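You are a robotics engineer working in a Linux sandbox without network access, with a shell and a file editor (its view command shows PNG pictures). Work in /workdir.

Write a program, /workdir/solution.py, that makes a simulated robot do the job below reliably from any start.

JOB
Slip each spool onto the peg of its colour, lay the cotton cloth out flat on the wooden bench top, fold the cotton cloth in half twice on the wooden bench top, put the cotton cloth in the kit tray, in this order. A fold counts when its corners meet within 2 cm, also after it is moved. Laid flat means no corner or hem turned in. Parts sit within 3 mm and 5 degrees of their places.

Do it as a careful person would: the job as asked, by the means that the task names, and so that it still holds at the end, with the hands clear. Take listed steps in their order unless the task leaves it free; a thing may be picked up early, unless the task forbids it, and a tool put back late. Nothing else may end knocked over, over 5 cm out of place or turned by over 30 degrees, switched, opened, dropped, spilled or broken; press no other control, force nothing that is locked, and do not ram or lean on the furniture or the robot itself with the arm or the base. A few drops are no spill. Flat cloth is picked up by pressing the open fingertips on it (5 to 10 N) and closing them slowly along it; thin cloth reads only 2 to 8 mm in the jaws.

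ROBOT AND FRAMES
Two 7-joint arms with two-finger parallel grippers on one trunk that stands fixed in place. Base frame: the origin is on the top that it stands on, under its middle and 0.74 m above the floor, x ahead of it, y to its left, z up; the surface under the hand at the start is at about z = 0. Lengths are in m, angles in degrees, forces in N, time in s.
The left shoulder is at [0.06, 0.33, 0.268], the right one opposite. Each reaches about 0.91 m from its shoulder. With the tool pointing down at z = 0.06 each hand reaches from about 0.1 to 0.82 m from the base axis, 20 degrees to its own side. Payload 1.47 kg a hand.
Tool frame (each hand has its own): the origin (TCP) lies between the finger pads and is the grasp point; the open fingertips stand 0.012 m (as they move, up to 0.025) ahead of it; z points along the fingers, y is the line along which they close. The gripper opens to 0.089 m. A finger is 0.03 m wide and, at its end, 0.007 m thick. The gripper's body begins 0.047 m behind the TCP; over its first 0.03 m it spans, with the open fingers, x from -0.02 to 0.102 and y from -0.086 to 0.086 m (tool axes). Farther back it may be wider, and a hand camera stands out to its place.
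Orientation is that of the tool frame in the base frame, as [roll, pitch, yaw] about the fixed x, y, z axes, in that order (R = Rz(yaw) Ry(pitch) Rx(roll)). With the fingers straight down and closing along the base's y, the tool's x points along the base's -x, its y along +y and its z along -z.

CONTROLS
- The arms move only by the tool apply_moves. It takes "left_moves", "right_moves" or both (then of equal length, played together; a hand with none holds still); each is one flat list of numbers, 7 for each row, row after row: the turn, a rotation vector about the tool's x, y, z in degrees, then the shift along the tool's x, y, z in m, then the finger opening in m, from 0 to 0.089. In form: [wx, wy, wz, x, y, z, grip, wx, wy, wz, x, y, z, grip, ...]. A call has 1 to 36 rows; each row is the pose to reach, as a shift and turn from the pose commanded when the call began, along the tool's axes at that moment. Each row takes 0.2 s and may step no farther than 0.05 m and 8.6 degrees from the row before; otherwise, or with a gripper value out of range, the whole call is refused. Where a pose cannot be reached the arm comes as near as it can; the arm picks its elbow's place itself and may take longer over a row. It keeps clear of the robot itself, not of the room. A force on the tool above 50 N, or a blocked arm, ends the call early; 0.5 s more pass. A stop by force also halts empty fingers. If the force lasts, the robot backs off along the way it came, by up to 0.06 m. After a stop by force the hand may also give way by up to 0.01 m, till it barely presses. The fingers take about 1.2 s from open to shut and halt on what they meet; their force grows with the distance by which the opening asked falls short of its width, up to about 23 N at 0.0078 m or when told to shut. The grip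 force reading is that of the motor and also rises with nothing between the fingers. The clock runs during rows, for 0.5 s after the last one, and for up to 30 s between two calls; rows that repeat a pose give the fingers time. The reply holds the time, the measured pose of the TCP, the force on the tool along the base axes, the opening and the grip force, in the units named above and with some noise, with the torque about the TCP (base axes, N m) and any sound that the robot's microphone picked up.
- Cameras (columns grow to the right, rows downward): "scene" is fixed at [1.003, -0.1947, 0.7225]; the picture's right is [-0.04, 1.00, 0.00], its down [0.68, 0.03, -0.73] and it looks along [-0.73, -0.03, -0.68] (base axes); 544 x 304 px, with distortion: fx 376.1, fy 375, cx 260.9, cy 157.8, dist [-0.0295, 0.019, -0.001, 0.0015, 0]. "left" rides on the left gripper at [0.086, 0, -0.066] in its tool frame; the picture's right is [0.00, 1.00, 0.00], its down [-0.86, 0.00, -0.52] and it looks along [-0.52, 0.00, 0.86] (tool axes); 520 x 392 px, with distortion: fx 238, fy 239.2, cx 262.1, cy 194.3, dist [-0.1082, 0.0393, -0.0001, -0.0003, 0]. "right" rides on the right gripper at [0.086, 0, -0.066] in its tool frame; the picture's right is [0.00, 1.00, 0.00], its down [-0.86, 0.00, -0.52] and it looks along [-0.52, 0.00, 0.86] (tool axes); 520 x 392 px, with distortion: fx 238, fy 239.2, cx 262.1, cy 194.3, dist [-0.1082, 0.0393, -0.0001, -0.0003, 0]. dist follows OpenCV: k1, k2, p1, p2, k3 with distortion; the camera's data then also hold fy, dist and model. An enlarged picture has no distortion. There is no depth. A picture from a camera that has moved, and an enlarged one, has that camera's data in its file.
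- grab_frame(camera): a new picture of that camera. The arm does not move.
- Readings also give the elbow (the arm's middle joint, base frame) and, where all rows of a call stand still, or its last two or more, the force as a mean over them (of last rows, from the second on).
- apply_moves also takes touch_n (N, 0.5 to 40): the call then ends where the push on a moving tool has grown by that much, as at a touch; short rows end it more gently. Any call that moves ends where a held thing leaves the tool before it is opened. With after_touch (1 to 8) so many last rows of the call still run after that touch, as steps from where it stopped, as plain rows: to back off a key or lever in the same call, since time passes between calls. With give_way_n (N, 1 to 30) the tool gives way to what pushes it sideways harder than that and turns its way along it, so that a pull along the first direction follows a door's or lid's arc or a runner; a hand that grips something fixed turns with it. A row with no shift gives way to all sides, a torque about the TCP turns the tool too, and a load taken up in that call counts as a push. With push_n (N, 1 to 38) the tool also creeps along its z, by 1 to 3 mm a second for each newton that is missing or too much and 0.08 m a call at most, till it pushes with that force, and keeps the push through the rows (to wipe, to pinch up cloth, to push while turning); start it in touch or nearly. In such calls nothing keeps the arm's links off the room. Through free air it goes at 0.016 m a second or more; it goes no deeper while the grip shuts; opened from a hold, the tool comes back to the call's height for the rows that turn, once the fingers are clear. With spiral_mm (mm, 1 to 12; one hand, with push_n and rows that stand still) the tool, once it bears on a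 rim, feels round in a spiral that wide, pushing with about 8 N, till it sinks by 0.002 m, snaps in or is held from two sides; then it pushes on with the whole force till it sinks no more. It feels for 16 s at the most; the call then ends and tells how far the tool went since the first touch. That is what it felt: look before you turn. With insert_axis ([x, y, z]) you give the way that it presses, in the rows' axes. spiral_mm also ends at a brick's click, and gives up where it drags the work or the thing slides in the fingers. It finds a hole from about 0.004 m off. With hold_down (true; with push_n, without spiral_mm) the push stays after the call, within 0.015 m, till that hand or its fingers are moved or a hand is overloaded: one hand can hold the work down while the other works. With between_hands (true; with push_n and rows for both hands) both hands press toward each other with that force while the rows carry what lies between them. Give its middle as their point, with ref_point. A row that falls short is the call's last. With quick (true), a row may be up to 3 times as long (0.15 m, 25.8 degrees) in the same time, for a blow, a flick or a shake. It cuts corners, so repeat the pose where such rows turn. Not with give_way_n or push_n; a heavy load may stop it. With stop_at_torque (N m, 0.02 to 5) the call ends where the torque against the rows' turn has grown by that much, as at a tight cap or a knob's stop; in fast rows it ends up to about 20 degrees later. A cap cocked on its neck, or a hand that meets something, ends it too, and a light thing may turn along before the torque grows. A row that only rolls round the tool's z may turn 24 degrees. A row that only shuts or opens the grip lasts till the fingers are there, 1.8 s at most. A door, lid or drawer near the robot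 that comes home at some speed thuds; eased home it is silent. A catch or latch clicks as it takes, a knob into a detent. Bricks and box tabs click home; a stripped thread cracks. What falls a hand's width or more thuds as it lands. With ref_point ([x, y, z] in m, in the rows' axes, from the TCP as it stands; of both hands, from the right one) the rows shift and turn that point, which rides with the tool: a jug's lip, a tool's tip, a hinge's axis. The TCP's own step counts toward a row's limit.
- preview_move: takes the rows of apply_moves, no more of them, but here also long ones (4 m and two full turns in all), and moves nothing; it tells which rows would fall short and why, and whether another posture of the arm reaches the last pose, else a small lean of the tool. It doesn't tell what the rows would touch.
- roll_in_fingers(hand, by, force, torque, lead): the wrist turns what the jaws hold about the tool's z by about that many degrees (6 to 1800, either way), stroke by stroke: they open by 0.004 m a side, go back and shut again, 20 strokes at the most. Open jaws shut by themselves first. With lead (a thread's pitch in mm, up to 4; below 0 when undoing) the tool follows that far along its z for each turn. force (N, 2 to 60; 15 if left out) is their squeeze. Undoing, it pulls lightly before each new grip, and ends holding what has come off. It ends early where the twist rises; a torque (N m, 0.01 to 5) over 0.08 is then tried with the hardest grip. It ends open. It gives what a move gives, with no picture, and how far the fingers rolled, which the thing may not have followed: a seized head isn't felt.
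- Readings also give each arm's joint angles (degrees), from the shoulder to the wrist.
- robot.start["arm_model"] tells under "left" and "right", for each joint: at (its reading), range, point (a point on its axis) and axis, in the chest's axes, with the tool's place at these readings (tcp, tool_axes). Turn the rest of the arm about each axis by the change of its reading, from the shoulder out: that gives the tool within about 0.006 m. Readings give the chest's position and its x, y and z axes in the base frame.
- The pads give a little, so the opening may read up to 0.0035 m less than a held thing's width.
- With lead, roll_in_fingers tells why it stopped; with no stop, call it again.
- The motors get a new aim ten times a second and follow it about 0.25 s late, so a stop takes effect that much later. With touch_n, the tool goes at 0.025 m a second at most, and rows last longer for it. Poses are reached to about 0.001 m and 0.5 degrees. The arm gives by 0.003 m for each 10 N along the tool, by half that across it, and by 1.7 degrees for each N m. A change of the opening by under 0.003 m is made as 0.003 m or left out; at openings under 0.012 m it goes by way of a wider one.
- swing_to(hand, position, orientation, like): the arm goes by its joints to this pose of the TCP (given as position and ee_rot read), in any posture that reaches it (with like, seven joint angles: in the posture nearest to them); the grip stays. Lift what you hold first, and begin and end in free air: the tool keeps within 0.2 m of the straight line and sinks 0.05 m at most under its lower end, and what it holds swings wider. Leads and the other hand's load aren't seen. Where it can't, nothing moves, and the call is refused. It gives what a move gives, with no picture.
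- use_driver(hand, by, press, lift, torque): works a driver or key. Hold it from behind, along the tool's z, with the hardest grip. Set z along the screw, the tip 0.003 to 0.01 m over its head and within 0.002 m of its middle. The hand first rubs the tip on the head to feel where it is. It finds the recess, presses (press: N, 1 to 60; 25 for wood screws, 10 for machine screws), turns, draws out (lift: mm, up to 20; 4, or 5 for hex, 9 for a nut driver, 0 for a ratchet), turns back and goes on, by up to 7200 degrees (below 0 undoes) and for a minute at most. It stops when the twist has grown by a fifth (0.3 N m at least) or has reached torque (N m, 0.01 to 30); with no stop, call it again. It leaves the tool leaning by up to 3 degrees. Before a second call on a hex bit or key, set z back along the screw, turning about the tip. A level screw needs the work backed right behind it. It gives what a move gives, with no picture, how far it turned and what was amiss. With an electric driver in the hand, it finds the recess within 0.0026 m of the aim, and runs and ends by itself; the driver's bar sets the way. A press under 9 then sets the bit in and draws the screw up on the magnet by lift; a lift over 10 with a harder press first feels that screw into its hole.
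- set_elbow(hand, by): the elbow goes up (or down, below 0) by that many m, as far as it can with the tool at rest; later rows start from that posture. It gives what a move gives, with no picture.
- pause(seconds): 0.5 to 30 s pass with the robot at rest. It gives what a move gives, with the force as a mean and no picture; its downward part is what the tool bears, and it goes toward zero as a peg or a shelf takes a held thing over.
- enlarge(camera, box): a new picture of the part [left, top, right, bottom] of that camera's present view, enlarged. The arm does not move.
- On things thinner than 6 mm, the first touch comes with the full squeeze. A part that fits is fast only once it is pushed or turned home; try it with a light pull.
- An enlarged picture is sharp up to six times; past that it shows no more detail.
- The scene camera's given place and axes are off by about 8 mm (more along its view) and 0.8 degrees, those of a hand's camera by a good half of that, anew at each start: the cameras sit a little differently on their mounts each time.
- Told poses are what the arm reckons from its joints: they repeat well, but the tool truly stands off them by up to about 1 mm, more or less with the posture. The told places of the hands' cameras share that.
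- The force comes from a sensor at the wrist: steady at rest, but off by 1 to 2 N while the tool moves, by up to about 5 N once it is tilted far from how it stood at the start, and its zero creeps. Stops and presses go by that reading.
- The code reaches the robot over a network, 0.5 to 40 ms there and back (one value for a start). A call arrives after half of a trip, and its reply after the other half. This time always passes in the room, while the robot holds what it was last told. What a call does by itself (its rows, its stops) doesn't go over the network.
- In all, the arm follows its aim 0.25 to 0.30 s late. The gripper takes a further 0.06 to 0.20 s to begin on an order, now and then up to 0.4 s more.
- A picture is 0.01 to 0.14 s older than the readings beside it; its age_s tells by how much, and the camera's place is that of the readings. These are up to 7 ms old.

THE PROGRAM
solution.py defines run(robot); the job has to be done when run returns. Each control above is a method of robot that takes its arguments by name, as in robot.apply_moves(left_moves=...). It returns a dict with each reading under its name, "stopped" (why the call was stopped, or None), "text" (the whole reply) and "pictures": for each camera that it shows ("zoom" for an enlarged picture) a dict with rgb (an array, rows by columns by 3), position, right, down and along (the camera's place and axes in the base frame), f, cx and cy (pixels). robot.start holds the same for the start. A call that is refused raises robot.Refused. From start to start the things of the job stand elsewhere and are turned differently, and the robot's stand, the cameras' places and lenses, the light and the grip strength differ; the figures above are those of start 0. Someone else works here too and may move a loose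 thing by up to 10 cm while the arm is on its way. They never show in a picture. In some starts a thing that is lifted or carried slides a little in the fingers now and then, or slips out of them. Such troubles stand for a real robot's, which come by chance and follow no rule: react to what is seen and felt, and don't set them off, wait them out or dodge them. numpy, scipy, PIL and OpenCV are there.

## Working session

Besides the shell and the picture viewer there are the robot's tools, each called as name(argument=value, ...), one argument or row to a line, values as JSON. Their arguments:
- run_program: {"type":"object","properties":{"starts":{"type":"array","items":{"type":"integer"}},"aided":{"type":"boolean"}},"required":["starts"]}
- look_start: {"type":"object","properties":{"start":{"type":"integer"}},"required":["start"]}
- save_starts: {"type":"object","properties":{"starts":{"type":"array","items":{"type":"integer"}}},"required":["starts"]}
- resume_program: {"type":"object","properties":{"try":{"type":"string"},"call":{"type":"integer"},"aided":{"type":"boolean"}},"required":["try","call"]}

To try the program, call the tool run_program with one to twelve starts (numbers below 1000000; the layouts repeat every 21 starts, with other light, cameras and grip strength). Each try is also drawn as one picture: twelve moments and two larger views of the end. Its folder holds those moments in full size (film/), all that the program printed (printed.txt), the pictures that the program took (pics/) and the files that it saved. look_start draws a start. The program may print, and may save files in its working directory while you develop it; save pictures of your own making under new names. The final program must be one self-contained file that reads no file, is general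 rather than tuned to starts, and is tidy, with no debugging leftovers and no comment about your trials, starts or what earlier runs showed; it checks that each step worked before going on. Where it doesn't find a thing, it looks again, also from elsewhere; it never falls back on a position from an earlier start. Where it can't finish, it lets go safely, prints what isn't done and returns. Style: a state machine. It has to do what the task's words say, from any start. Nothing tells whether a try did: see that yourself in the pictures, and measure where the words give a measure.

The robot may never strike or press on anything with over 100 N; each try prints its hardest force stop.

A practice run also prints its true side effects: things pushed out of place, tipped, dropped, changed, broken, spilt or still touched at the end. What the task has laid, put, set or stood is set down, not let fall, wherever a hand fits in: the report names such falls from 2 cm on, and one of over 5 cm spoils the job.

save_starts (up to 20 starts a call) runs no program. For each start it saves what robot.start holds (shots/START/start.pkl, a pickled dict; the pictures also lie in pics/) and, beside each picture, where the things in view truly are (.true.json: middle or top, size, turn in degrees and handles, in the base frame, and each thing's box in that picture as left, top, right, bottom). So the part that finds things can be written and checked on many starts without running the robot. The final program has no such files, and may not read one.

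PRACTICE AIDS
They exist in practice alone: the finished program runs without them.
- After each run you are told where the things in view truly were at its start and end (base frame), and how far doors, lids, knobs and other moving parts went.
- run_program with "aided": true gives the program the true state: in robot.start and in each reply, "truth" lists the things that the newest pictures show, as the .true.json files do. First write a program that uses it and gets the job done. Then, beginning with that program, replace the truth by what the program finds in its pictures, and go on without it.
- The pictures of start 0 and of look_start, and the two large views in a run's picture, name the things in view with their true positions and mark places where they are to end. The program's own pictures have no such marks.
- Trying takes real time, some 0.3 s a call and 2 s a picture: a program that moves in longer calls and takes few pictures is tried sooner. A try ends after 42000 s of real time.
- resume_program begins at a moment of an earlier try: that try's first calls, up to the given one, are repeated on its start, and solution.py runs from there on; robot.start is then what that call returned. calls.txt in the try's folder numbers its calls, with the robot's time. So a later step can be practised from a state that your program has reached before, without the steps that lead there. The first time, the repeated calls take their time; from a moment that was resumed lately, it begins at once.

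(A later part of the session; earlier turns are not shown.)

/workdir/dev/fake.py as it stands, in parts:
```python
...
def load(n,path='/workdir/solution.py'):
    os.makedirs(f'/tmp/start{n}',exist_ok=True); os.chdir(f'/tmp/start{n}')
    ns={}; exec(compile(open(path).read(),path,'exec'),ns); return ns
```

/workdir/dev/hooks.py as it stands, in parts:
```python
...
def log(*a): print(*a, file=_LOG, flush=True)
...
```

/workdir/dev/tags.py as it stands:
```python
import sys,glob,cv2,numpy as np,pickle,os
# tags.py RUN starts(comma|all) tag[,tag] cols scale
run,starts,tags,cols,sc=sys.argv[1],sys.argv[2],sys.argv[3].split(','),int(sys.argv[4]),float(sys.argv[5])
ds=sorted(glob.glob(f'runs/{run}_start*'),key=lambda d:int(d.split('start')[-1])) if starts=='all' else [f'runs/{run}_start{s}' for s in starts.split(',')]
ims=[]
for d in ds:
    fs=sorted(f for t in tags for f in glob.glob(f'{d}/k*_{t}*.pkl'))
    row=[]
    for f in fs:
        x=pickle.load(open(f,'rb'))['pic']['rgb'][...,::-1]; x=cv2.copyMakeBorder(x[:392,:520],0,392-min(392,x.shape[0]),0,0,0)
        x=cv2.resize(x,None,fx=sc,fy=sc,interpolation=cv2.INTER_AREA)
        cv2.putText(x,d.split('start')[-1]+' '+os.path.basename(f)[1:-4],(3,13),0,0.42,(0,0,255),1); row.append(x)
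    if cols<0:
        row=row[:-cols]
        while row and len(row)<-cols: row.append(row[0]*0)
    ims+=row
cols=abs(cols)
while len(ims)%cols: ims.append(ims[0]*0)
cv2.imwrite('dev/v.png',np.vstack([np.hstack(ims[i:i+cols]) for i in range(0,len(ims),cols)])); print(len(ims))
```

run_program(
  starts=[20,41,62,83,104,125,146,167,188,209,230,251],
  aided=true,
)

```text
start 20: the program ran to its end; ended at 235 s after 83 calls; force stops 0; side effects: none; picture: runs/013_start20/film.png
truly, at the start (base frame, m): twine spool middle [0.507, 0.232, 0.027], turned 170.0 degrees; twine spool middle [0.514, 0.332, 0.027], turned 170.0 degrees; twine spool middle [0.38, 0.264, 0.027], turned 170.0 degrees; twine spool middle [0.422, 0.358, 0.027], turned 170.0 degrees; cotton cloth middle [0.284, -0.3, 0.026], its own corners [[0.187, -0.368, 0.001], [0.284, -0.344, 0.02], [0.389, -0.386, 0.002], [0.233, -0.181, 0.001]], 28% lying open; wooden bench top top [0.218, 0.18, 0.0], turned 90.0 degrees; kit tray top [0.458, 0.3, 0.006], turned -10.0 degrees; kit tray middle [0.463, 0.331, 0.025], turned -10.0 degrees
truly, at the end (base frame, m): twine spool middle [0.507, 0.232, 0.027], turned 170.0 degrees; twine spool middle [0.514, 0.332, 0.027], turned 170.0 degrees; twine spool middle [0.38, 0.264, 0.027], turned 170.0 degrees; twine spool middle [0.422, 0.358, 0.027], turned 170.0 degrees; cotton cloth middle [0.424, -0.123, 0.016], its own corners [[0.429, 0.011, 0.001], [0.415, -0.194, 0.017], [0.439, -0.234, 0.015], [0.419, -0.205, 0.001]], 23% lying open; wooden bench top top [0.218, 0.18, 0.0], turned 90.0 degrees; kit tray top [0.458, 0.3, 0.006], turned -10.0 degrees; kit tray middle [0.463, 0.331, 0.025], turned -10.0 degrees

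start 41: the program ran to its end; ended at 265 s after 93 calls; force stops 0; side effects: none; picture: runs/013_start41/film.png
truly, at the start (base frame, m): twine spool middle [0.507, 0.232, 0.027], turned 170.0 degrees; twine spool middle [0.514, 0.332, 0.027], turned 170.0 degrees; twine spool middle [0.38, 0.264, 0.027], turned 170.0 degrees; twine spool middle [0.422, 0.358, 0.027], turned 170.0 degrees; cotton cloth middle [0.284, -0.3, 0.026], its own corners [[0.187, -0.368, 0.001], [0.284, -0.344, 0.02], [0.389, -0.386, 0.002], [0.233, -0.181, 0.001]], 28% lying open; wooden bench top top [0.218, 0.18, 0.0], turned 90.0 degrees; kit tray top [0.458, 0.3, 0.006], turned -10.0 degrees; kit tray middle [0.463, 0.331, 0.025], turned -10.0 degrees
truly, at the end (base frame, m): twine spool middle [0.507, 0.232, 0.027], turned 170.0 degrees; twine spool middle [0.514, 0.332, 0.027], turned 170.0 degrees; twine spool middle [0.38, 0.264, 0.027], turned 170.0 degrees; twine spool middle [0.422, 0.358, 0.027], turned 170.0 degrees; cotton cloth middle [0.428, -0.131, 0.018], its own corners [[0.429, -0.09, 0.001], [0.378, -0.229, 0.001], [0.382, -0.167, 0.015], [0.391, -0.154, 0.002]], 20% lying open; wooden bench top top [0.218, 0.18, 0.0], turned 90.0 degrees; kit tray top [0.458, 0.3, 0.006], turned -10.0 degrees; kit tray middle [0.463, 0.331, 0.025], turned -10.0 degrees

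start 62: the program ran to its end; ended at 227 s after 83 calls; force stops 0; side effects: none; picture: runs/013_start62/film.png
truly, at the start (base frame, m): twine spool middle [0.507, 0.232, 0.027], turned 170.0 degrees; twine spool middle [0.514, 0.332, 0.027], turned 170.0 degrees; twine spool middle [0.38, 0.264, 0.027], turned 170.0 degrees; twine spool middle [0.422, 0.358, 0.027], turned 170.0 degrees; cotton cloth middle [0.284, -0.3, 0.026], its own corners [[0.187, -0.368, 0.001], [0.284, -0.344, 0.02], [0.389, -0.386, 0.002], [0.233, -0.181, 0.001]], 28% lying open; wooden bench top top [0.218, 0.18, 0.0], turned 90.0 degrees; kit tray top [0.458, 0.3, 0.006], turned -10.0 degrees; kit tray middle [0.463, 0.331, 0.025], turned -10.0 degrees
truly, at the end (base frame, m): twine spool middle [0.507, 0.232, 0.027], turned 170.0 degrees; twine spool middle [0.514, 0.332, 0.027], turned 170.0 degrees; twine spool middle [0.38, 0.264, 0.027], turned 170.0 degrees; twine spool middle [0.422, 0.358, 0.027], turned 170.0 degrees; cotton cloth middle [0.43, -0.126, 0.013], its own corners [[0.474, -0.071, 0.001], [0.312, -0.254, 0.001], [0.289, -0.21, 0.001], [0.496, -0.046, 0.001]], 31% lying open; wooden bench top top [0.218, 0.18, 0.0], turned 90.0 degrees; kit tray top [0.458, 0.3, 0.006], turned -10.0 degrees; kit tray middle [0.463, 0.331, 0.025], turned -10.0 degrees

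start 83: the program ran to its end; ended at 241 s after 83 calls; force stops 0; side effects: none; picture: runs/013_start83/film.png
truly, at the start (base frame, m): twine spool middle [0.507, 0.232, 0.027], turned 170.0 degrees; twine spool middle [0.514, 0.332, 0.027], turned 170.0 degrees; twine spool middle [0.38, 0.264, 0.027], turned 170.0 degrees; twine spool middle [0.422, 0.358, 0.027], turned 170.0 degrees; cotton cloth middle [0.284, -0.3, 0.026], its own corners [[0.187, -0.368, 0.001], [0.284, -0.344, 0.02], [0.389, -0.386, 0.002], [0.233, -0.181, 0.001]], 28% lying open; wooden bench top top [0.218, 0.18, 0.0], turned 90.0 degrees; kit tray top [0.458, 0.3, 0.006], turned -10.0 degrees; kit tray middle [0.463, 0.331, 0.025], turned -10.0 degrees
truly, at the end (base frame, m): twine spool middle [0.507, 0.232, 0.027], turned 170.0 degrees; twine spool middle [0.514, 0.332, 0.027], turned 170.0 degrees; twine spool middle [0.38, 0.264, 0.027], turned 170.0 degrees; twine spool middle [0.422, 0.358, 0.027], turned 170.0 degrees; cotton cloth middle [0.441, -0.164, 0.018], its own corners [[0.384, -0.09, 0.002], [0.413, -0.188, 0.001], [0.444, -0.192, 0.001], [0.427, -0.178, 0.018]], 20% lying open; wooden bench top top [0.218, 0.18, 0.0], turned 90.0 degrees; kit tray top [0.458, 0.3, 0.006], turned -10.0 degrees; kit tray middle [0.463, 0.331, 0.025], turned -10.0 degrees

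start 104: the program ran to its end; ended at 230 s after 83 calls; force stops 0; side effects: none; picture: runs/013_start104/film.png
truly, at the start (base frame, m): twine spool middle [0.507, 0.232, 0.027], turned 170.0 degrees; twine spool middle [0.514, 0.332, 0.027], turned 170.0 degrees; twine spool middle [0.38, 0.264, 0.027], turned 170.0 degrees; twine spool middle [0.422, 0.358, 0.027], turned 170.0 degrees; cotton cloth middle [0.284, -0.3, 0.026], its own corners [[0.187, -0.368, 0.001], [0.284, -0.344, 0.02], [0.389, -0.386, 0.002], [0.233, -0.181, 0.001]], 28% lying open; wooden bench top top [0.218, 0.18, 0.0], turned 90.0 degrees; kit tray top [0.458, 0.3, 0.006], turned -10.0 degrees; kit tray middle [0.463, 0.331, 0.025], turned -10.0 degrees
truly, at the end (base frame, m): twine spool middle [0.507, 0.232, 0.027], turned 170.0 degrees; twine spool middle [0.514, 0.332, 0.027], turned 170.0 degrees; twine spool middle [0.38, 0.264, 0.027], turned 170.0 degrees; twine spool middle [0.422, 0.358, 0.027], turned 170.0 degrees; cotton cloth middle [0.427, -0.124, 0.012], its own corners [[0.435, -0.14, 0.003], [0.345, -0.191, 0.001], [0.39, -0.21, 0.001], [0.391, -0.201, 0.001]], 23% lying open; wooden bench top top [0.218, 0.18, 0.0], turned 90.0 degrees; kit tray top [0.458, 0.3, 0.006], turned -10.0 degrees; kit tray middle [0.463, 0.331, 0.025], turned -10.0 degrees

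start 125: the program ran to its end; ended at 225 s after 83 calls; force stops 0; side effects: none; picture: runs/013_start125/film.png
truly, at the start (base frame, m): twine spool middle [0.507, 0.232, 0.027], turned 170.0 degrees; twine spool middle [0.514, 0.332, 0.027], turned 170.0 degrees; twine spool middle [0.38, 0.264, 0.027], turned 170.0 degrees; twine spool middle [0.422, 0.358, 0.027], turned 170.0 degrees; cotton cloth middle [0.284, -0.3, 0.026], its own corners [[0.187, -0.368, 0.001], [0.284, -0.344, 0.02], [0.389, -0.386, 0.002], [0.233, -0.181, 0.001]], 28% lying open; wooden bench top top [0.218, 0.18, 0.0], turned 90.0 degrees; kit tray top [0.458, 0.3, 0.006], turned -10.0 degrees; kit tray middle [0.463, 0.331, 0.025], turned -10.0 degrees
truly, at the end (base frame, m): twine spool middle [0.507, 0.232, 0.027], turned 170.0 degrees; twine spool middle [0.514, 0.332, 0.027], turned 170.0 degrees; twine spool middle [0.38, 0.264, 0.027], turned 170.0 degrees; twine spool middle [0.422, 0.358, 0.027], turned 170.0 degrees; cotton cloth middle [0.49, -0.05, 0.018], its own corners [[0.415, -0.051, 0.001], [0.401, -0.097, 0.001], [0.469, -0.006, 0.006], [0.513, -0.012, 0.001]], 23% lying open; wooden bench top top [0.218, 0.18, 0.0], turned 90.0 degrees; kit tray top [0.458, 0.3, 0.006], turned -10.0 degrees; kit tray middle [0.463, 0.331, 0.025], turned -10.0 degrees

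start 146: the program ran to its end; ended at 237 s after 83 calls; force stops 0; side effects: none; picture: runs/013_start146/film.png
truly, at the start (base frame, m): twine spool middle [0.507, 0.232, 0.027], turned 170.0 degrees; twine spool middle [0.514, 0.332, 0.027], turned 170.0 degrees; twine spool middle [0.38, 0.264, 0.027], turned 170.0 degrees; twine spool middle [0.422, 0.358, 0.027], turned 170.0 degrees; cotton cloth middle [0.284, -0.3, 0.026], its own corners [[0.187, -0.368, 0.001], [0.284, -0.344, 0.02], [0.389, -0.386, 0.002], [0.233, -0.181, 0.001]], 28% lying open; wooden bench top top [0.218, 0.18, 0.0], turned 90.0 degrees; kit tray top [0.458, 0.3, 0.006], turned -10.0 degrees; kit tray middle [0.463, 0.331, 0.025], turned -10.0 degrees
truly, at the end (base frame, m): twine spool middle [0.507, 0.232, 0.027], turned 170.0 degrees; twine spool middle [0.514, 0.332, 0.027], turned 170.0 degrees; twine spool middle [0.38, 0.264, 0.027], turned 170.0 degrees; twine spool middle [0.422, 0.358, 0.027], turned 170.0 degrees; cotton cloth middle [0.43, -0.124, 0.013], its own corners [[0.422, -0.204, 0.001], [0.373, -0.206, 0.014], [0.352, -0.21, 0.001], [0.381, -0.185, 0.001]], 20% lying open; wooden bench top top [0.218, 0.18, 0.0], turned 90.0 degrees; kit tray top [0.458, 0.3, 0.006], turned -10.0 degrees; kit tray middle [0.463, 0.331, 0.025], turned -10.0 degrees

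start 167: the program ran to its end; ended at 236 s after 83 calls; force stops 0; side effects: none; picture: runs/013_start167/film.png
truly, at the start (base frame, m): twine spool middle [0.507, 0.232, 0.027], turned 170.0 degrees; twine spool middle [0.514, 0.332, 0.027], turned 170.0 degrees; twine spool middle [0.38, 0.264, 0.027], turned 170.0 degrees; twine spool middle [0.422, 0.358, 0.027], turned 170.0 degrees; cotton cloth middle [0.284, -0.3, 0.026], its own corners [[0.187, -0.368, 0.001], [0.284, -0.344, 0.02], [0.389, -0.386, 0.002], [0.233, -0.181, 0.001]], 28% lying open; wooden bench top top [0.218, 0.18, 0.0], turned 90.0 degrees; kit tray top [0.458, 0.3, 0.006], turned -10.0 degrees; kit tray middle [0.463, 0.331, 0.025], turned -10.0 degrees
truly, at the end (base frame, m): twine spool middle [0.507, 0.232, 0.027], turned 170.0 degrees; twine spool middle [0.514, 0.332, 0.027], turned 170.0 degrees; twine spool middle [0.38, 0.264, 0.027], turned 170.0 degrees; twine spool middle [0.422, 0.358, 0.027], turned 170.0 degrees; cotton cloth middle [0.457, -0.079, 0.017], its own corners [[0.422, -0.085, 0.014], [0.393, -0.142, 0.002], [0.362, 0.002, 0.001], [0.4, -0.127, 0.001]], 22% lying open; wooden bench top top [0.218, 0.18, 0.0], turned 90.0 degrees; kit tray top [0.458, 0.3, 0.006], turned -10.0 degrees; kit tray middle [0.463, 0.331, 0.025], turned -10.0 degrees

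start 188: the program ran to its end; ended at 235 s after 84 calls; force stops 0; side effects: none; picture: runs/013_start188/film.png
truly, at the start (base frame, m): twine spool middle [0.507, 0.232, 0.027], turned 170.0 degrees; twine spool middle [0.514, 0.332, 0.027], turned 170.0 degrees; twine spool middle [0.38, 0.264, 0.027], turned 170.0 degrees; twine spool middle [0.422, 0.358, 0.027], turned 170.0 degrees; cotton cloth middle [0.284, -0.3, 0.026], its own corners [[0.187, -0.368, 0.001], [0.284, -0.344, 0.02], [0.389, -0.386, 0.002], [0.233, -0.181, 0.001]], 28% lying open; wooden bench top top [0.218, 0.18, 0.0], turned 90.0 degrees; kit tray top [0.458, 0.3, 0.006], turned -10.0 degrees; kit tray middle [0.463, 0.331, 0.025], turned -10.0 degrees
truly, at the end (base frame, m): twine spool middle [0.507, 0.232, 0.027], turned 170.0 degrees; twine spool middle [0.514, 0.332, 0.027], turned 170.0 degrees; twine spool middle [0.38, 0.264, 0.027], turned 170.0 degrees; twine spool middle [0.422, 0.358, 0.027], turned 170.0 degrees; cotton cloth middle [0.435, -0.133, 0.014], its own corners [[0.416, -0.211, 0.001], [0.425, -0.246, 0.003], [0.465, -0.24, 0.004], [0.42, -0.198, 0.002]], 21% lying open; wooden bench top top [0.218, 0.18, 0.0], turned 90.0 degrees; kit tray top [0.458, 0.3, 0.006], turned -10.0 degrees; kit tray middle [0.463, 0.331, 0.025], turned -10.0 degrees

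start 209: the program ran to its end; ended at 230 s after 83 calls; force stops 0; side effects: none; picture: runs/013_start209/film.png
truly, at the start (base frame, m): twine spool middle [0.507, 0.232, 0.027], turned 170.0 degrees; twine spool middle [0.514, 0.332, 0.027], turned 170.0 degrees; twine spool middle [0.38, 0.264, 0.027], turned 170.0 degrees; twine spool middle [0.422, 0.358, 0.027], turned 170.0 degrees; cotton cloth middle [0.284, -0.3, 0.026], its own corners [[0.187, -0.368, 0.001], [0.284, -0.344, 0.02], [0.389, -0.386, 0.002], [0.233, -0.181, 0.001]], 28% lying open; wooden bench top top [0.218, 0.18, 0.0], turned 90.0 degrees; kit tray top [0.458, 0.3, 0.006], turned -10.0 degrees; kit tray middle [0.463, 0.331, 0.025], turned -10.0 degrees
truly, at the end (base frame, m): twine spool middle [0.507, 0.232, 0.027], turned 170.0 degrees; twine spool middle [0.514, 0.332, 0.027], turned 170.0 degrees; twine spool middle [0.38, 0.264, 0.027], turned 170.0 degrees; twine spool middle [0.422, 0.358, 0.027], turned 170.0 degrees; cotton cloth middle [0.453, -0.104, 0.017], its own corners [[0.462, -0.047, 0.001], [0.403, -0.158, 0.001], [0.39, -0.099, 0.001], [0.513, -0.08, 0.001]], 22% lying open; wooden bench top top [0.218, 0.18, 0.0], turned 90.0 degrees; kit tray top [0.458, 0.3, 0.006], turned -10.0 degrees; kit tray middle [0.463, 0.331, 0.025], turned -10.0 degrees

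start 230: the program ran to its end; ended at 230 s after 83 calls; force stops 0; side effects: none; picture: runs/013_start230/film.png
truly, at the start (base frame, m): twine spool middle [0.507, 0.232, 0.027], turned 170.0 degrees; twine spool middle [0.514, 0.332, 0.027], turned 170.0 degrees; twine spool middle [0.38, 0.264, 0.027], turned 170.0 degrees; twine spool middle [0.422, 0.358, 0.027], turned 170.0 degrees; cotton cloth middle [0.284, -0.3, 0.026], its own corners [[0.187, -0.368, 0.001], [0.284, -0.344, 0.02], [0.389, -0.386, 0.002], [0.233, -0.181, 0.001]], 28% lying open; wooden bench top top [0.218, 0.18, 0.0], turned 90.0 degrees; kit tray top [0.458, 0.3, 0.006], turned -10.0 degrees; kit tray middle [0.463, 0.331, 0.025], turned -10.0 degrees
truly, at the end (base frame, m): twine spool middle [0.507, 0.232, 0.027], turned 170.0 degrees; twine spool middle [0.514, 0.332, 0.027], turned 170.0 degrees; twine spool middle [0.38, 0.264, 0.027], turned 170.0 degrees; twine spool middle [0.422, 0.358, 0.027], turned 170.0 degrees; cotton cloth middle [0.442, -0.126, 0.016], its own corners [[0.406, -0.208, 0.001], [0.33, -0.161, 0.011], [0.354, -0.145, 0.001], [0.413, -0.213, 0.003]], 19% lying open; wooden bench top top [0.218, 0.18, 0.0], turned 90.0 degrees; kit tray top [0.458, 0.3, 0.006], turned -10.0 degrees; kit tray middle [0.463, 0.331, 0.025], turned -10.0 degrees

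start 251: the program ran to its end; ended at 240 s after 83 calls; force stops 0; side effects: none; picture: runs/013_start251/film.png
truly, at the start (base frame, m): twine spool middle [0.507, 0.232, 0.027], turned 170.0 degrees; twine spool middle [0.514, 0.332, 0.027], turned 170.0 degrees; twine spool middle [0.38, 0.264, 0.027], turned 170.0 degrees; twine spool middle [0.422, 0.358, 0.027], turned 170.0 degrees; cotton cloth middle [0.284, -0.3, 0.026], its own corners [[0.187, -0.368, 0.001], [0.284, -0.344, 0.02], [0.389, -0.386, 0.002], [0.233, -0.181, 0.001]], 28% lying open; kit tray top [0.458, 0.3, 0.006], turned -10.0 degrees; kit tray middle [0.463, 0.331, 0.025], turned -10.0 degrees
truly, at the end (base frame, m): twine spool middle [0.507, 0.232, 0.027], turned 170.0 degrees; twine spool middle [0.514, 0.332, 0.027], turned 170.0 degrees; twine spool middle [0.38, 0.264, 0.027], turned 170.0 degrees; twine spool middle [0.422, 0.358, 0.027], turned 170.0 degrees; cotton cloth middle [0.434, -0.068, 0.015], its own corners [[0.368, -0.038, 0.001], [0.384, -0.186, 0.001], [0.402, -0.21, 0.002], [0.376, -0.065, 0.001]], 25% lying open; wooden bench top top [0.218, 0.18, 0.0], turned 90.0 degrees; kit tray top [0.458, 0.3, 0.006], turned -10.0 degrees; kit tray middle [0.463, 0.331, 0.025], turned -10.0 degrees
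```

```bash
cd /workdir; cat > dev/spr.py <<'E'
import sys,glob,re
run=sys.argv[1]
for d in sorted(glob.glob(f'runs/{run}_start*'),key=lambda d:int(d.split('start')[-1])):
    out=[d.split('start')[-1]]
    for l in open(d+'/log.txt'):
        w=l.split()
        if l.startswith('VAR'): out.append(' '.join(w[1:]))
        if l.startswith('TRUE flat'): out.append('flat'+w[-2])
        if l.startswith('PINCH1'): out.append('w=%s/%s'%(w[-2],w[-1]))
        if l.startswith('SPREAD'): out.append(w[1][:5]+':'+w[2])
        if l.startswith('CARRY'): out.append('\n    '+' '.join(w[1:3]))
        if l.startswith(('TROUBLE','RECLOSE')): out.append(l.strip()[:90])
    print(*out)
E
python3 dev/spr.py 013; grep -hE "TRUE (fold1|down[01]|fold2)" runs/013_start*/log.txt | cut -d' ' -f2,5-8 | paste - - - - - - | cut -f1-5 | sed 's/down//g'
```

```text
20 8 0.065 0.085 flat0.98 w=0.0036/27.7 down1:91 down0:86 down1:89 fold2:88 
    A 0.06 w=0.0027/4.6 down:71 carri:72 
    B 0.075 w=0.0041/28.0 down:153 carri:174 
    C 0.088 w=0.0048/28.0 down:191 carri:246
41 15 0.065 0.085 flat1.0 w=0.0043/7.6 down1:62 down0:76 down1:76 fold2:75 
    B 0.06 w=0.0067/15.0 down:158 carri:154 
    C 0.075 w=0.0049/27.7 down:124 carri:166 
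    D 0.088 w=0.0065/13.9 down:128 carri:148
62 8 0.065 0.06 flat0.96 w=0.0036/27.9 down1:98 down0:110 down1:84 fold2:84 
    C 0.06 w=0.0027/5.7 down:104 carri:111 
    D 0.075 w=0.0027/4.1 down:266 carri:269 
    A 0.088 w=0.0044/28.1 down:277 carri:278
83 15 0.065 0.06 flat0.97 w=0.0028/10.1 down1:119 down0:131 down1:122 fold2:125 
    D 0.06 w=0.0028/5.4 down:223 carri:222 
    A 0.075 w=0.0099/24.9 down:172 carri:173 
    B 0.088 w=0.008/19.7 down:116 carri:118
104 8 0.065 0.04 flat0.98 w=0.0028/27.8 down1:33 down0:63 down1:61 fold2:62 
    A 0.075 w=0.0084/27.5 down:72 carri:77 
    B 0.088 w=0.0049/28.0 down:60 carri:70 
    C 0.06 w=0.0046/28.1 down:81 carri:103
125 15 0.065 0.04 flat0.98 w=0.004/5.5 down1:86 down0:109 down1:82 fold2:82 
    B 0.075 w=0.012/23.1 down:172 carri:172 
    C 0.088 w=0.0083/22.7 down:174 carri:217 
    D 0.06 w=0.0019/6.1 down:141 carri:141
146 8 0.08 0.085 flat0.99 w=0.0027/27.4 down1:85 down0:86 down1:91 fold2:92 
    C 0.075 w=0.004/28.4 down:73 carri:90 
    D 0.088 w=0.004/28.0 down:48 carri:49 
    A 0.06 w=0.0032/10.5 down:65 carri:70
167 15 0.08 0.085 flat0.99 w=0.0029/21.8 down1:72 down0:103 down1:88 fold2:87 
    D 0.075 w=0.0036/21.9 down:87 carri:82 
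    A 0.088 w=0.0048/22.2 down:63 carri:74 
    B 0.06 w=0.0125/21.9 down:149 carri:147
188 8 0.08 0.06 flat0.99 w=0.0028/21.4 down1:89 down0:92 down1:59 fold2:59 
    A 0.088 w=0.0037/21.4 down:49 carri:50 
    B 0.06 w=0.0105/20.3 down:69 carri:67 
    C 0.075 RECLOSE 0.0189 w=0.0071/16.8 down:104 carri:62
209 15 0.08 0.06 flat0.96 w=0.0029/2.8 down1:57 down0:64 down1:55 fold2:60 
    B 0.088 w=0.0088/23.3 down:166 carri:163 
    C 0.06 w=0.0023/11.8 down:138 carri:124 
    D 0.075 w=0.0048/27.7 down:137 carri:135
230 8 0.08 0.04 flat0.98 w=0.0032/8.4 down1:66 down0:78 down1:55 fold2:57 
    C 0.088 w=0.0141/25.5 down:40 carri:41 
    D 0.06 w=0.0115/25.7 down:54 carri:50 
    A 0.075 w=0.0035/27.4 down:101 carri:98
251 15 0.08 0.04 flat0.99 w=0.0026/27.5 down1:36 down0:39 down1:34 fold2:34 
    D 0.088 w=0.005/26.6 down:38 carri:38 
    A 0.06 w=0.0026/26.7 down:30 carri:29 
    B 0.075 w=0.0132/26.3 down:172 carri:175
fold1 355,104,1 358,-246,11 353,-258,3 353,95,1	1 332,-159,2 328,-159,14 326,-185,1 342,-186,2	0 321,-105,1 331,-162,26 328,-157,1 347,-129,1	1 326,-122,1 329,-160,24 321,-179,1 338,-182,1	fold2 325,-119,1 328,-158,20 320,-177,1 338,-180,1
fold1 355,105,1 357,-245,12 356,-259,3 353,97,1	1 265,-107,1 312,-157,14 310,-180,2 310,-168,1	0 285,-53,1 315,-158,9 315,-146,1 328,-118,1	1 265,-112,1 310,-158,14 311,-180,3 317,-173,1	fold2 265,-112,1 310,-160,14 310,-181,2 317,-174,1
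fold1 355,102,1 359,-247,12 355,-260,2 353,98,1	1 425,-126,1 357,-171,26 362,-128,1 373,-140,1	0 419,-120,2 352,-167,29 358,-109,1 367,-129,1	1 415,-135,1 350,-166,20 324,-134,1 360,-137,1	fold2 415,-135,1 349,-167,19 323,-135,1 360,-137,1
fold1 355,104,1 358,-246,11 356,-261,6 353,95,1	1 356,-109,1 343,-168,10 322,-173,1 375,-176,1	0 376,-79,1 358,-170,6 335,-174,1 389,-173,1	1 370,-94,1 346,-166,7 326,-170,2 380,-176,1	fold2 370,-95,1 342,-166,7 325,-170,2 379,-176,1
fold1 354,103,1 357,-247,12 356,-255,5 353,99,1	1 349,-118,1 371,-173,11 353,-207,5 358,-163,1	0 348,-101,1 368,-162,9 351,-193,4 353,-147,1	1 345,-151,1 372,-172,14 355,-209,6 356,-172,1	fold2 345,-152,1 372,-173,13 355,-210,6 356,-173,1
fold1 355,104,1 358,-246,12 354,-257,4 354,99,1	1 342,-136,1 401,-192,10 378,-220,2 349,-147,1	0 348,-109,1 403,-167,10 373,-191,4 352,-118,1	1 350,-135,1 408,-192,11 374,-221,2 359,-155,1	fold2 350,-136,1 407,-192,11 374,-221,3 359,-155,1
fold1 353,103,1 358,-245,15 355,-260,1 353,94,1	1 342,-132,1 340,-166,9 317,-183,1 352,-165,1	0 342,-113,1 337,-159,7 326,-175,1 346,-150,1	1 346,-137,1 339,-165,13 332,-190,1 353,-161,1	fold2 348,-122,1 339,-155,11 334,-180,1 354,-149,1
fold1 354,104,1 357,-246,12 357,-254,5 353,99,1	1 344,-116,1 333,-163,7 296,-161,2 340,-160,1	0 345,-93,1 336,-160,8 297,-155,1 342,-138,1	1 335,-122,1 335,-165,7 296,-161,1 340,-161,1	fold2 335,-121,1 333,-165,7 294,-160,1 339,-160,1
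fold1 356,106,1 355,-244,11 356,-256,4 355,102,1	1 338,-155,1 339,-165,14 343,-191,2 353,-187,1	0 339,-118,1 335,-141,13 338,-156,8 343,-149,1	1 341,-159,1 342,-168,14 347,-192,3 352,-184,1	fold2 341,-159,1 342,-169,14 347,-192,3 351,-185,1
fold1 354,110,3 354,-245,9 359,-247,6 353,101,1	1 393,-144,1 350,-187,13 348,-182,2 349,-183,1	0 410,-122,1 347,-165,1 346,-147,1 351,-147,1	1 410,-139,11 349,-183,4 350,-179,2 350,-175,1	fold2 410,-140,10 349,-183,4 350,-179,3 350,-175,1
fold1 353,102,1 358,-247,12 359,-257,5 352,96,1	1 342,-115,1 401,-193,5 334,-201,2 346,-163,1	0 332,-112,1 408,-191,9 336,-193,2 349,-148,1	1 333,-143,1 400,-194,6 334,-204,2 344,-169,1	fold2 333,-143,1 399,-195,7 334,-204,2 344,-170,1
fold1 355,104,1 357,-246,12 358,-254,6 353,97,1	1 358,-68,1 362,-187,8 357,-185,2 330,-131,1	0 347,-59,1 372,-187,7 369,-181,4 324,-121,2	1 326,-79,1 374,-188,12 376,-190,1 328,-124,1	fold2 325,-79,1 375,-192,8 378,-192,1 328,-124,1
```

```bash
cd /workdir; python3 dev/tags.py 013 all pinch2,fold2,pinch3,fold3 8 0.45
```

```text
48
```

View /workdir/dev/v.png

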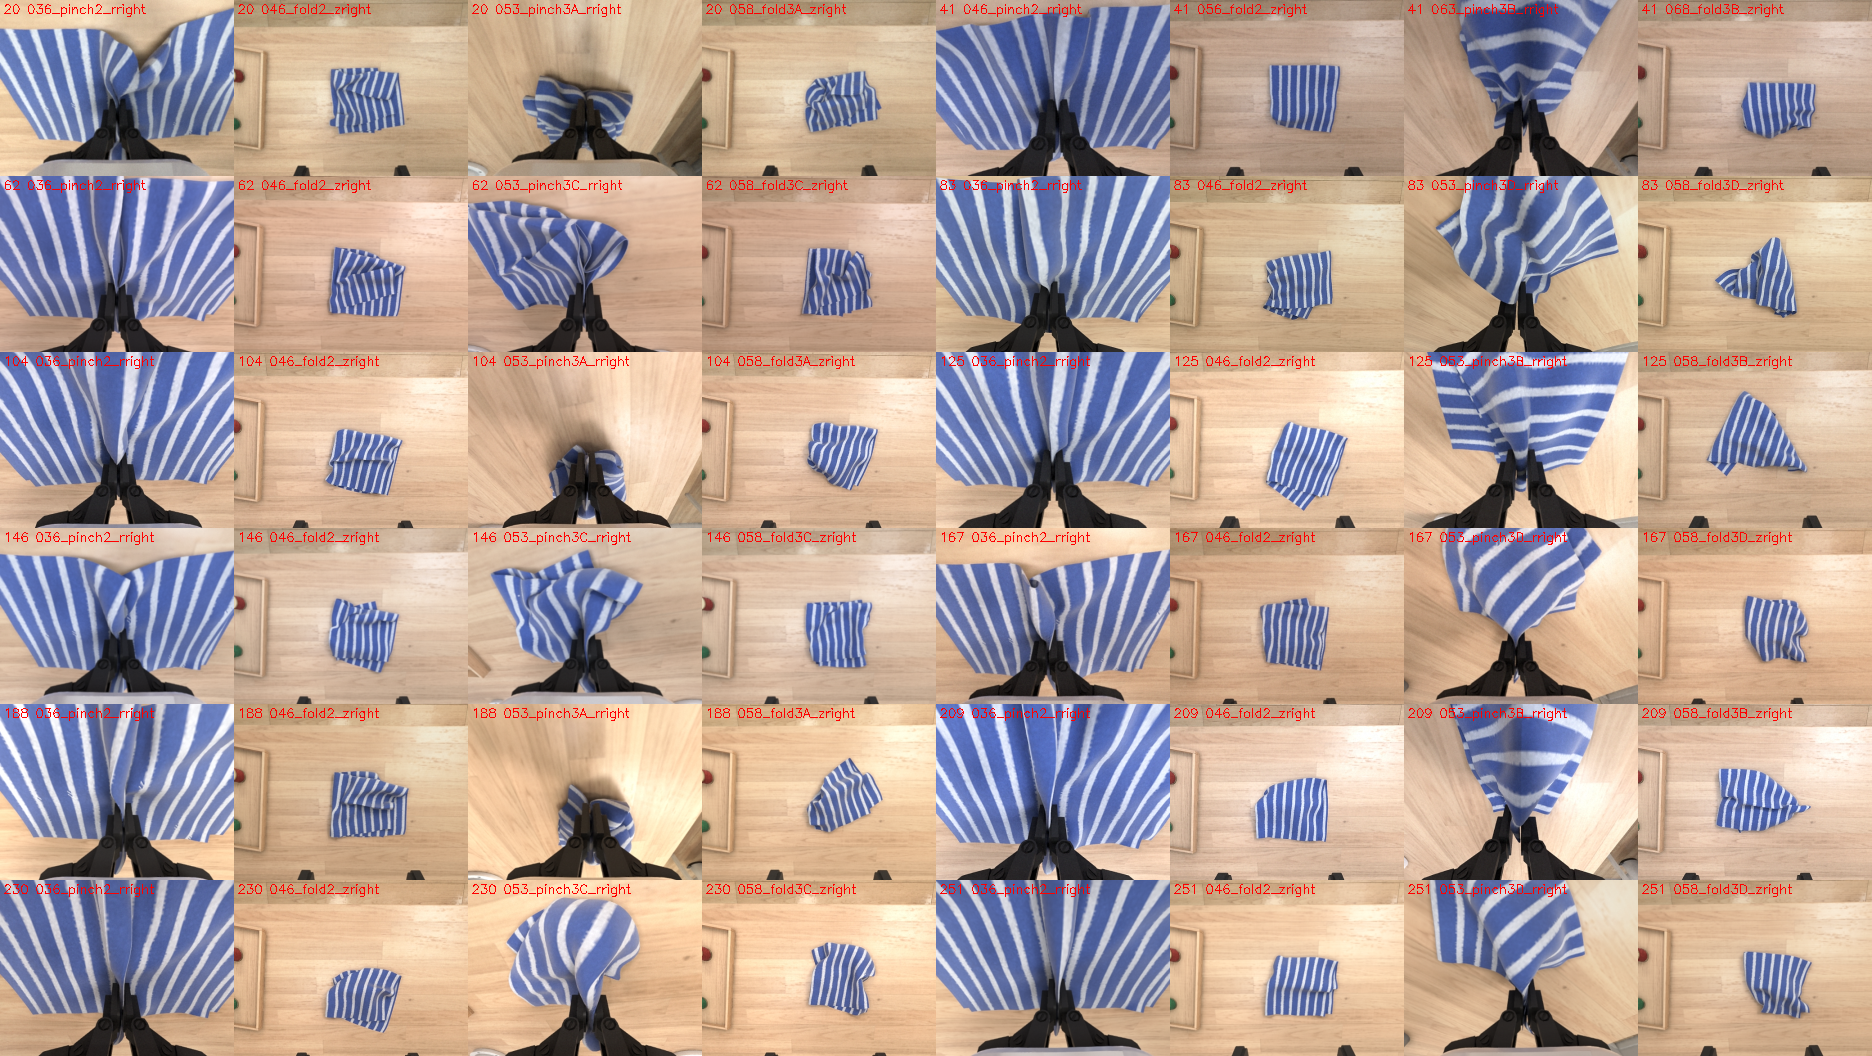

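```bash
cd /workdir
python3 - <<'E'
import json,numpy as np,pickle,cv2,sys
sys.path.insert(0,'dev'); from geo import *
for n in range(21):
    T=json.load(open(f'shots/{n}/pics/000_scene.true.json'))['things']
    t=[x for x in T if x['name']=='kit tray' and 'top' in x][0]
    cc=np.array(t['top'][:2]); th=t['yaw']
    u=np.array([np.cos(np.radians(th)),np.sin(np.radians(th))]); v=np.array([-u[1],u[0]])
    cs=[cc+a*0.075*u+b*0.075*v for a in(1,-1) for b in(1,-1)]
    print(n,'yaw',round(th),'comp',cc.round(3),'rR',sorted(round(float(np.linalg.norm(p-[.06,-.33])),2) for p in cs),'rL',sorted(round(float(np.linalg.norm(p-[.06,.33])),2) for p in cs))
E
ls runs/013_start41/film | head -20; python3 -c "
import cv2; x=cv2.imread('runs/013_start41/film/'+sorted(__import__('os').listdir('runs/013_start41/film'))[3]); print(x.shape)"
```

```text
0 yaw 166 comp [0.444 0.057] rR [0.44, 0.53, 0.58, 0.65] rL [0.38, 0.44, 0.52, 0.57]
1 yaw -94 comp [0.36  0.368] rR [0.67, 0.72, 0.81, 0.86] rL [0.22, 0.26, 0.37, 0.39]
2 yaw 175 comp [0.461 0.35 ] rR [0.69, 0.76, 0.83, 0.89] rL [0.32, 0.35, 0.47, 0.49]
3 yaw -113 comp [0.32  0.333] rR [0.64, 0.64, 0.79, 0.79] rL [0.17, 0.24, 0.31, 0.36]
4 yaw -102 comp [0.386 0.35 ] rR [0.67, 0.7, 0.81, 0.85] rL [0.24, 0.29, 0.39, 0.42]
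5 yaw 7 comp [0.379 0.331] rR [0.63, 0.72, 0.76, 0.84] rL [0.24, 0.27, 0.39, 0.41]
6 yaw -30 comp [0.352 0.318] rR [0.63, 0.65, 0.78, 0.8] rL [0.19, 0.28, 0.34, 0.39]
7 yaw 48 comp [0.38  0.199] rR [0.53, 0.57, 0.68, 0.71] rL [0.25, 0.32, 0.4, 0.44]
8 yaw -22 comp [0.356 0.313] rR [0.63, 0.64, 0.78, 0.79] rL [0.21, 0.27, 0.36, 0.39]
9 yaw -149 comp [0.394 0.373] rR [0.67, 0.76, 0.81, 0.88] rL [0.24, 0.31, 0.39, 0.44]
10 yaw 159 comp [0.392 0.29 ] rR [0.62, 0.64, 0.77, 0.79] rL [0.25, 0.29, 0.4, 0.43]
11 yaw -19 comp [0.428 0.327] rR [0.67, 0.7, 0.82, 0.84] rL [0.28, 0.33, 0.43, 0.47]
12 yaw 78 comp [0.384 0.287] rR [0.61, 0.65, 0.75, 0.79] rL [0.26, 0.27, 0.4, 0.41]
13 yaw -135 comp [0.367 0.326] rR [0.63, 0.69, 0.78, 0.82] rL [0.2, 0.32, 0.33, 0.41]
14 yaw -168 comp [0.401 0.343] rR [0.65, 0.75, 0.77, 0.86] rL [0.26, 0.29, 0.41, 0.43]
15 yaw 22 comp [0.338 0.261] rR [0.55, 0.66, 0.67, 0.76] rL [0.18, 0.29, 0.32, 0.39]
16 yaw 71 comp [0.447 0.334] rR [0.68, 0.72, 0.83, 0.86] rL [0.29, 0.35, 0.44, 0.48]
17 yaw -88 comp [0.321 0.279] rR [0.56, 0.63, 0.71, 0.76] rL [0.18, 0.23, 0.33, 0.36]
18 yaw -89 comp [0.423 0.315] rR [0.64, 0.72, 0.77, 0.84] rL [0.29, 0.3, 0.44, 0.45]
19 yaw -106 comp [0.381 0.296] rR [0.62, 0.65, 0.77, 0.79] rL [0.24, 0.28, 0.39, 0.41]
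20 yaw -10 comp [0.458 0.3  ] rR [0.65, 0.71, 0.79, 0.84] rL [0.32, 0.34, 0.47, 0.49]
00_0s.png
01_27s.png
02_42s.png
03_62s.png
04_82s.png
05_99s.png
06_115s.png
07_138s.png
08_170s.png
09_205s.png
10_230s.png
11_265s.png
(400, 640, 3)
```

```bash
cd /workdir; python3 - <<'E'
import cv2,numpy as np,glob
fs=sorted(glob.glob('runs/013_start41/film/*.png'))
cv2.imwrite('dev/v.png',np.vstack([np.hstack([cv2.imread(fs[i]) for i in r]) for r in ((0,2,3),(4,6,7))]))
E
```

```text
(no output)
```

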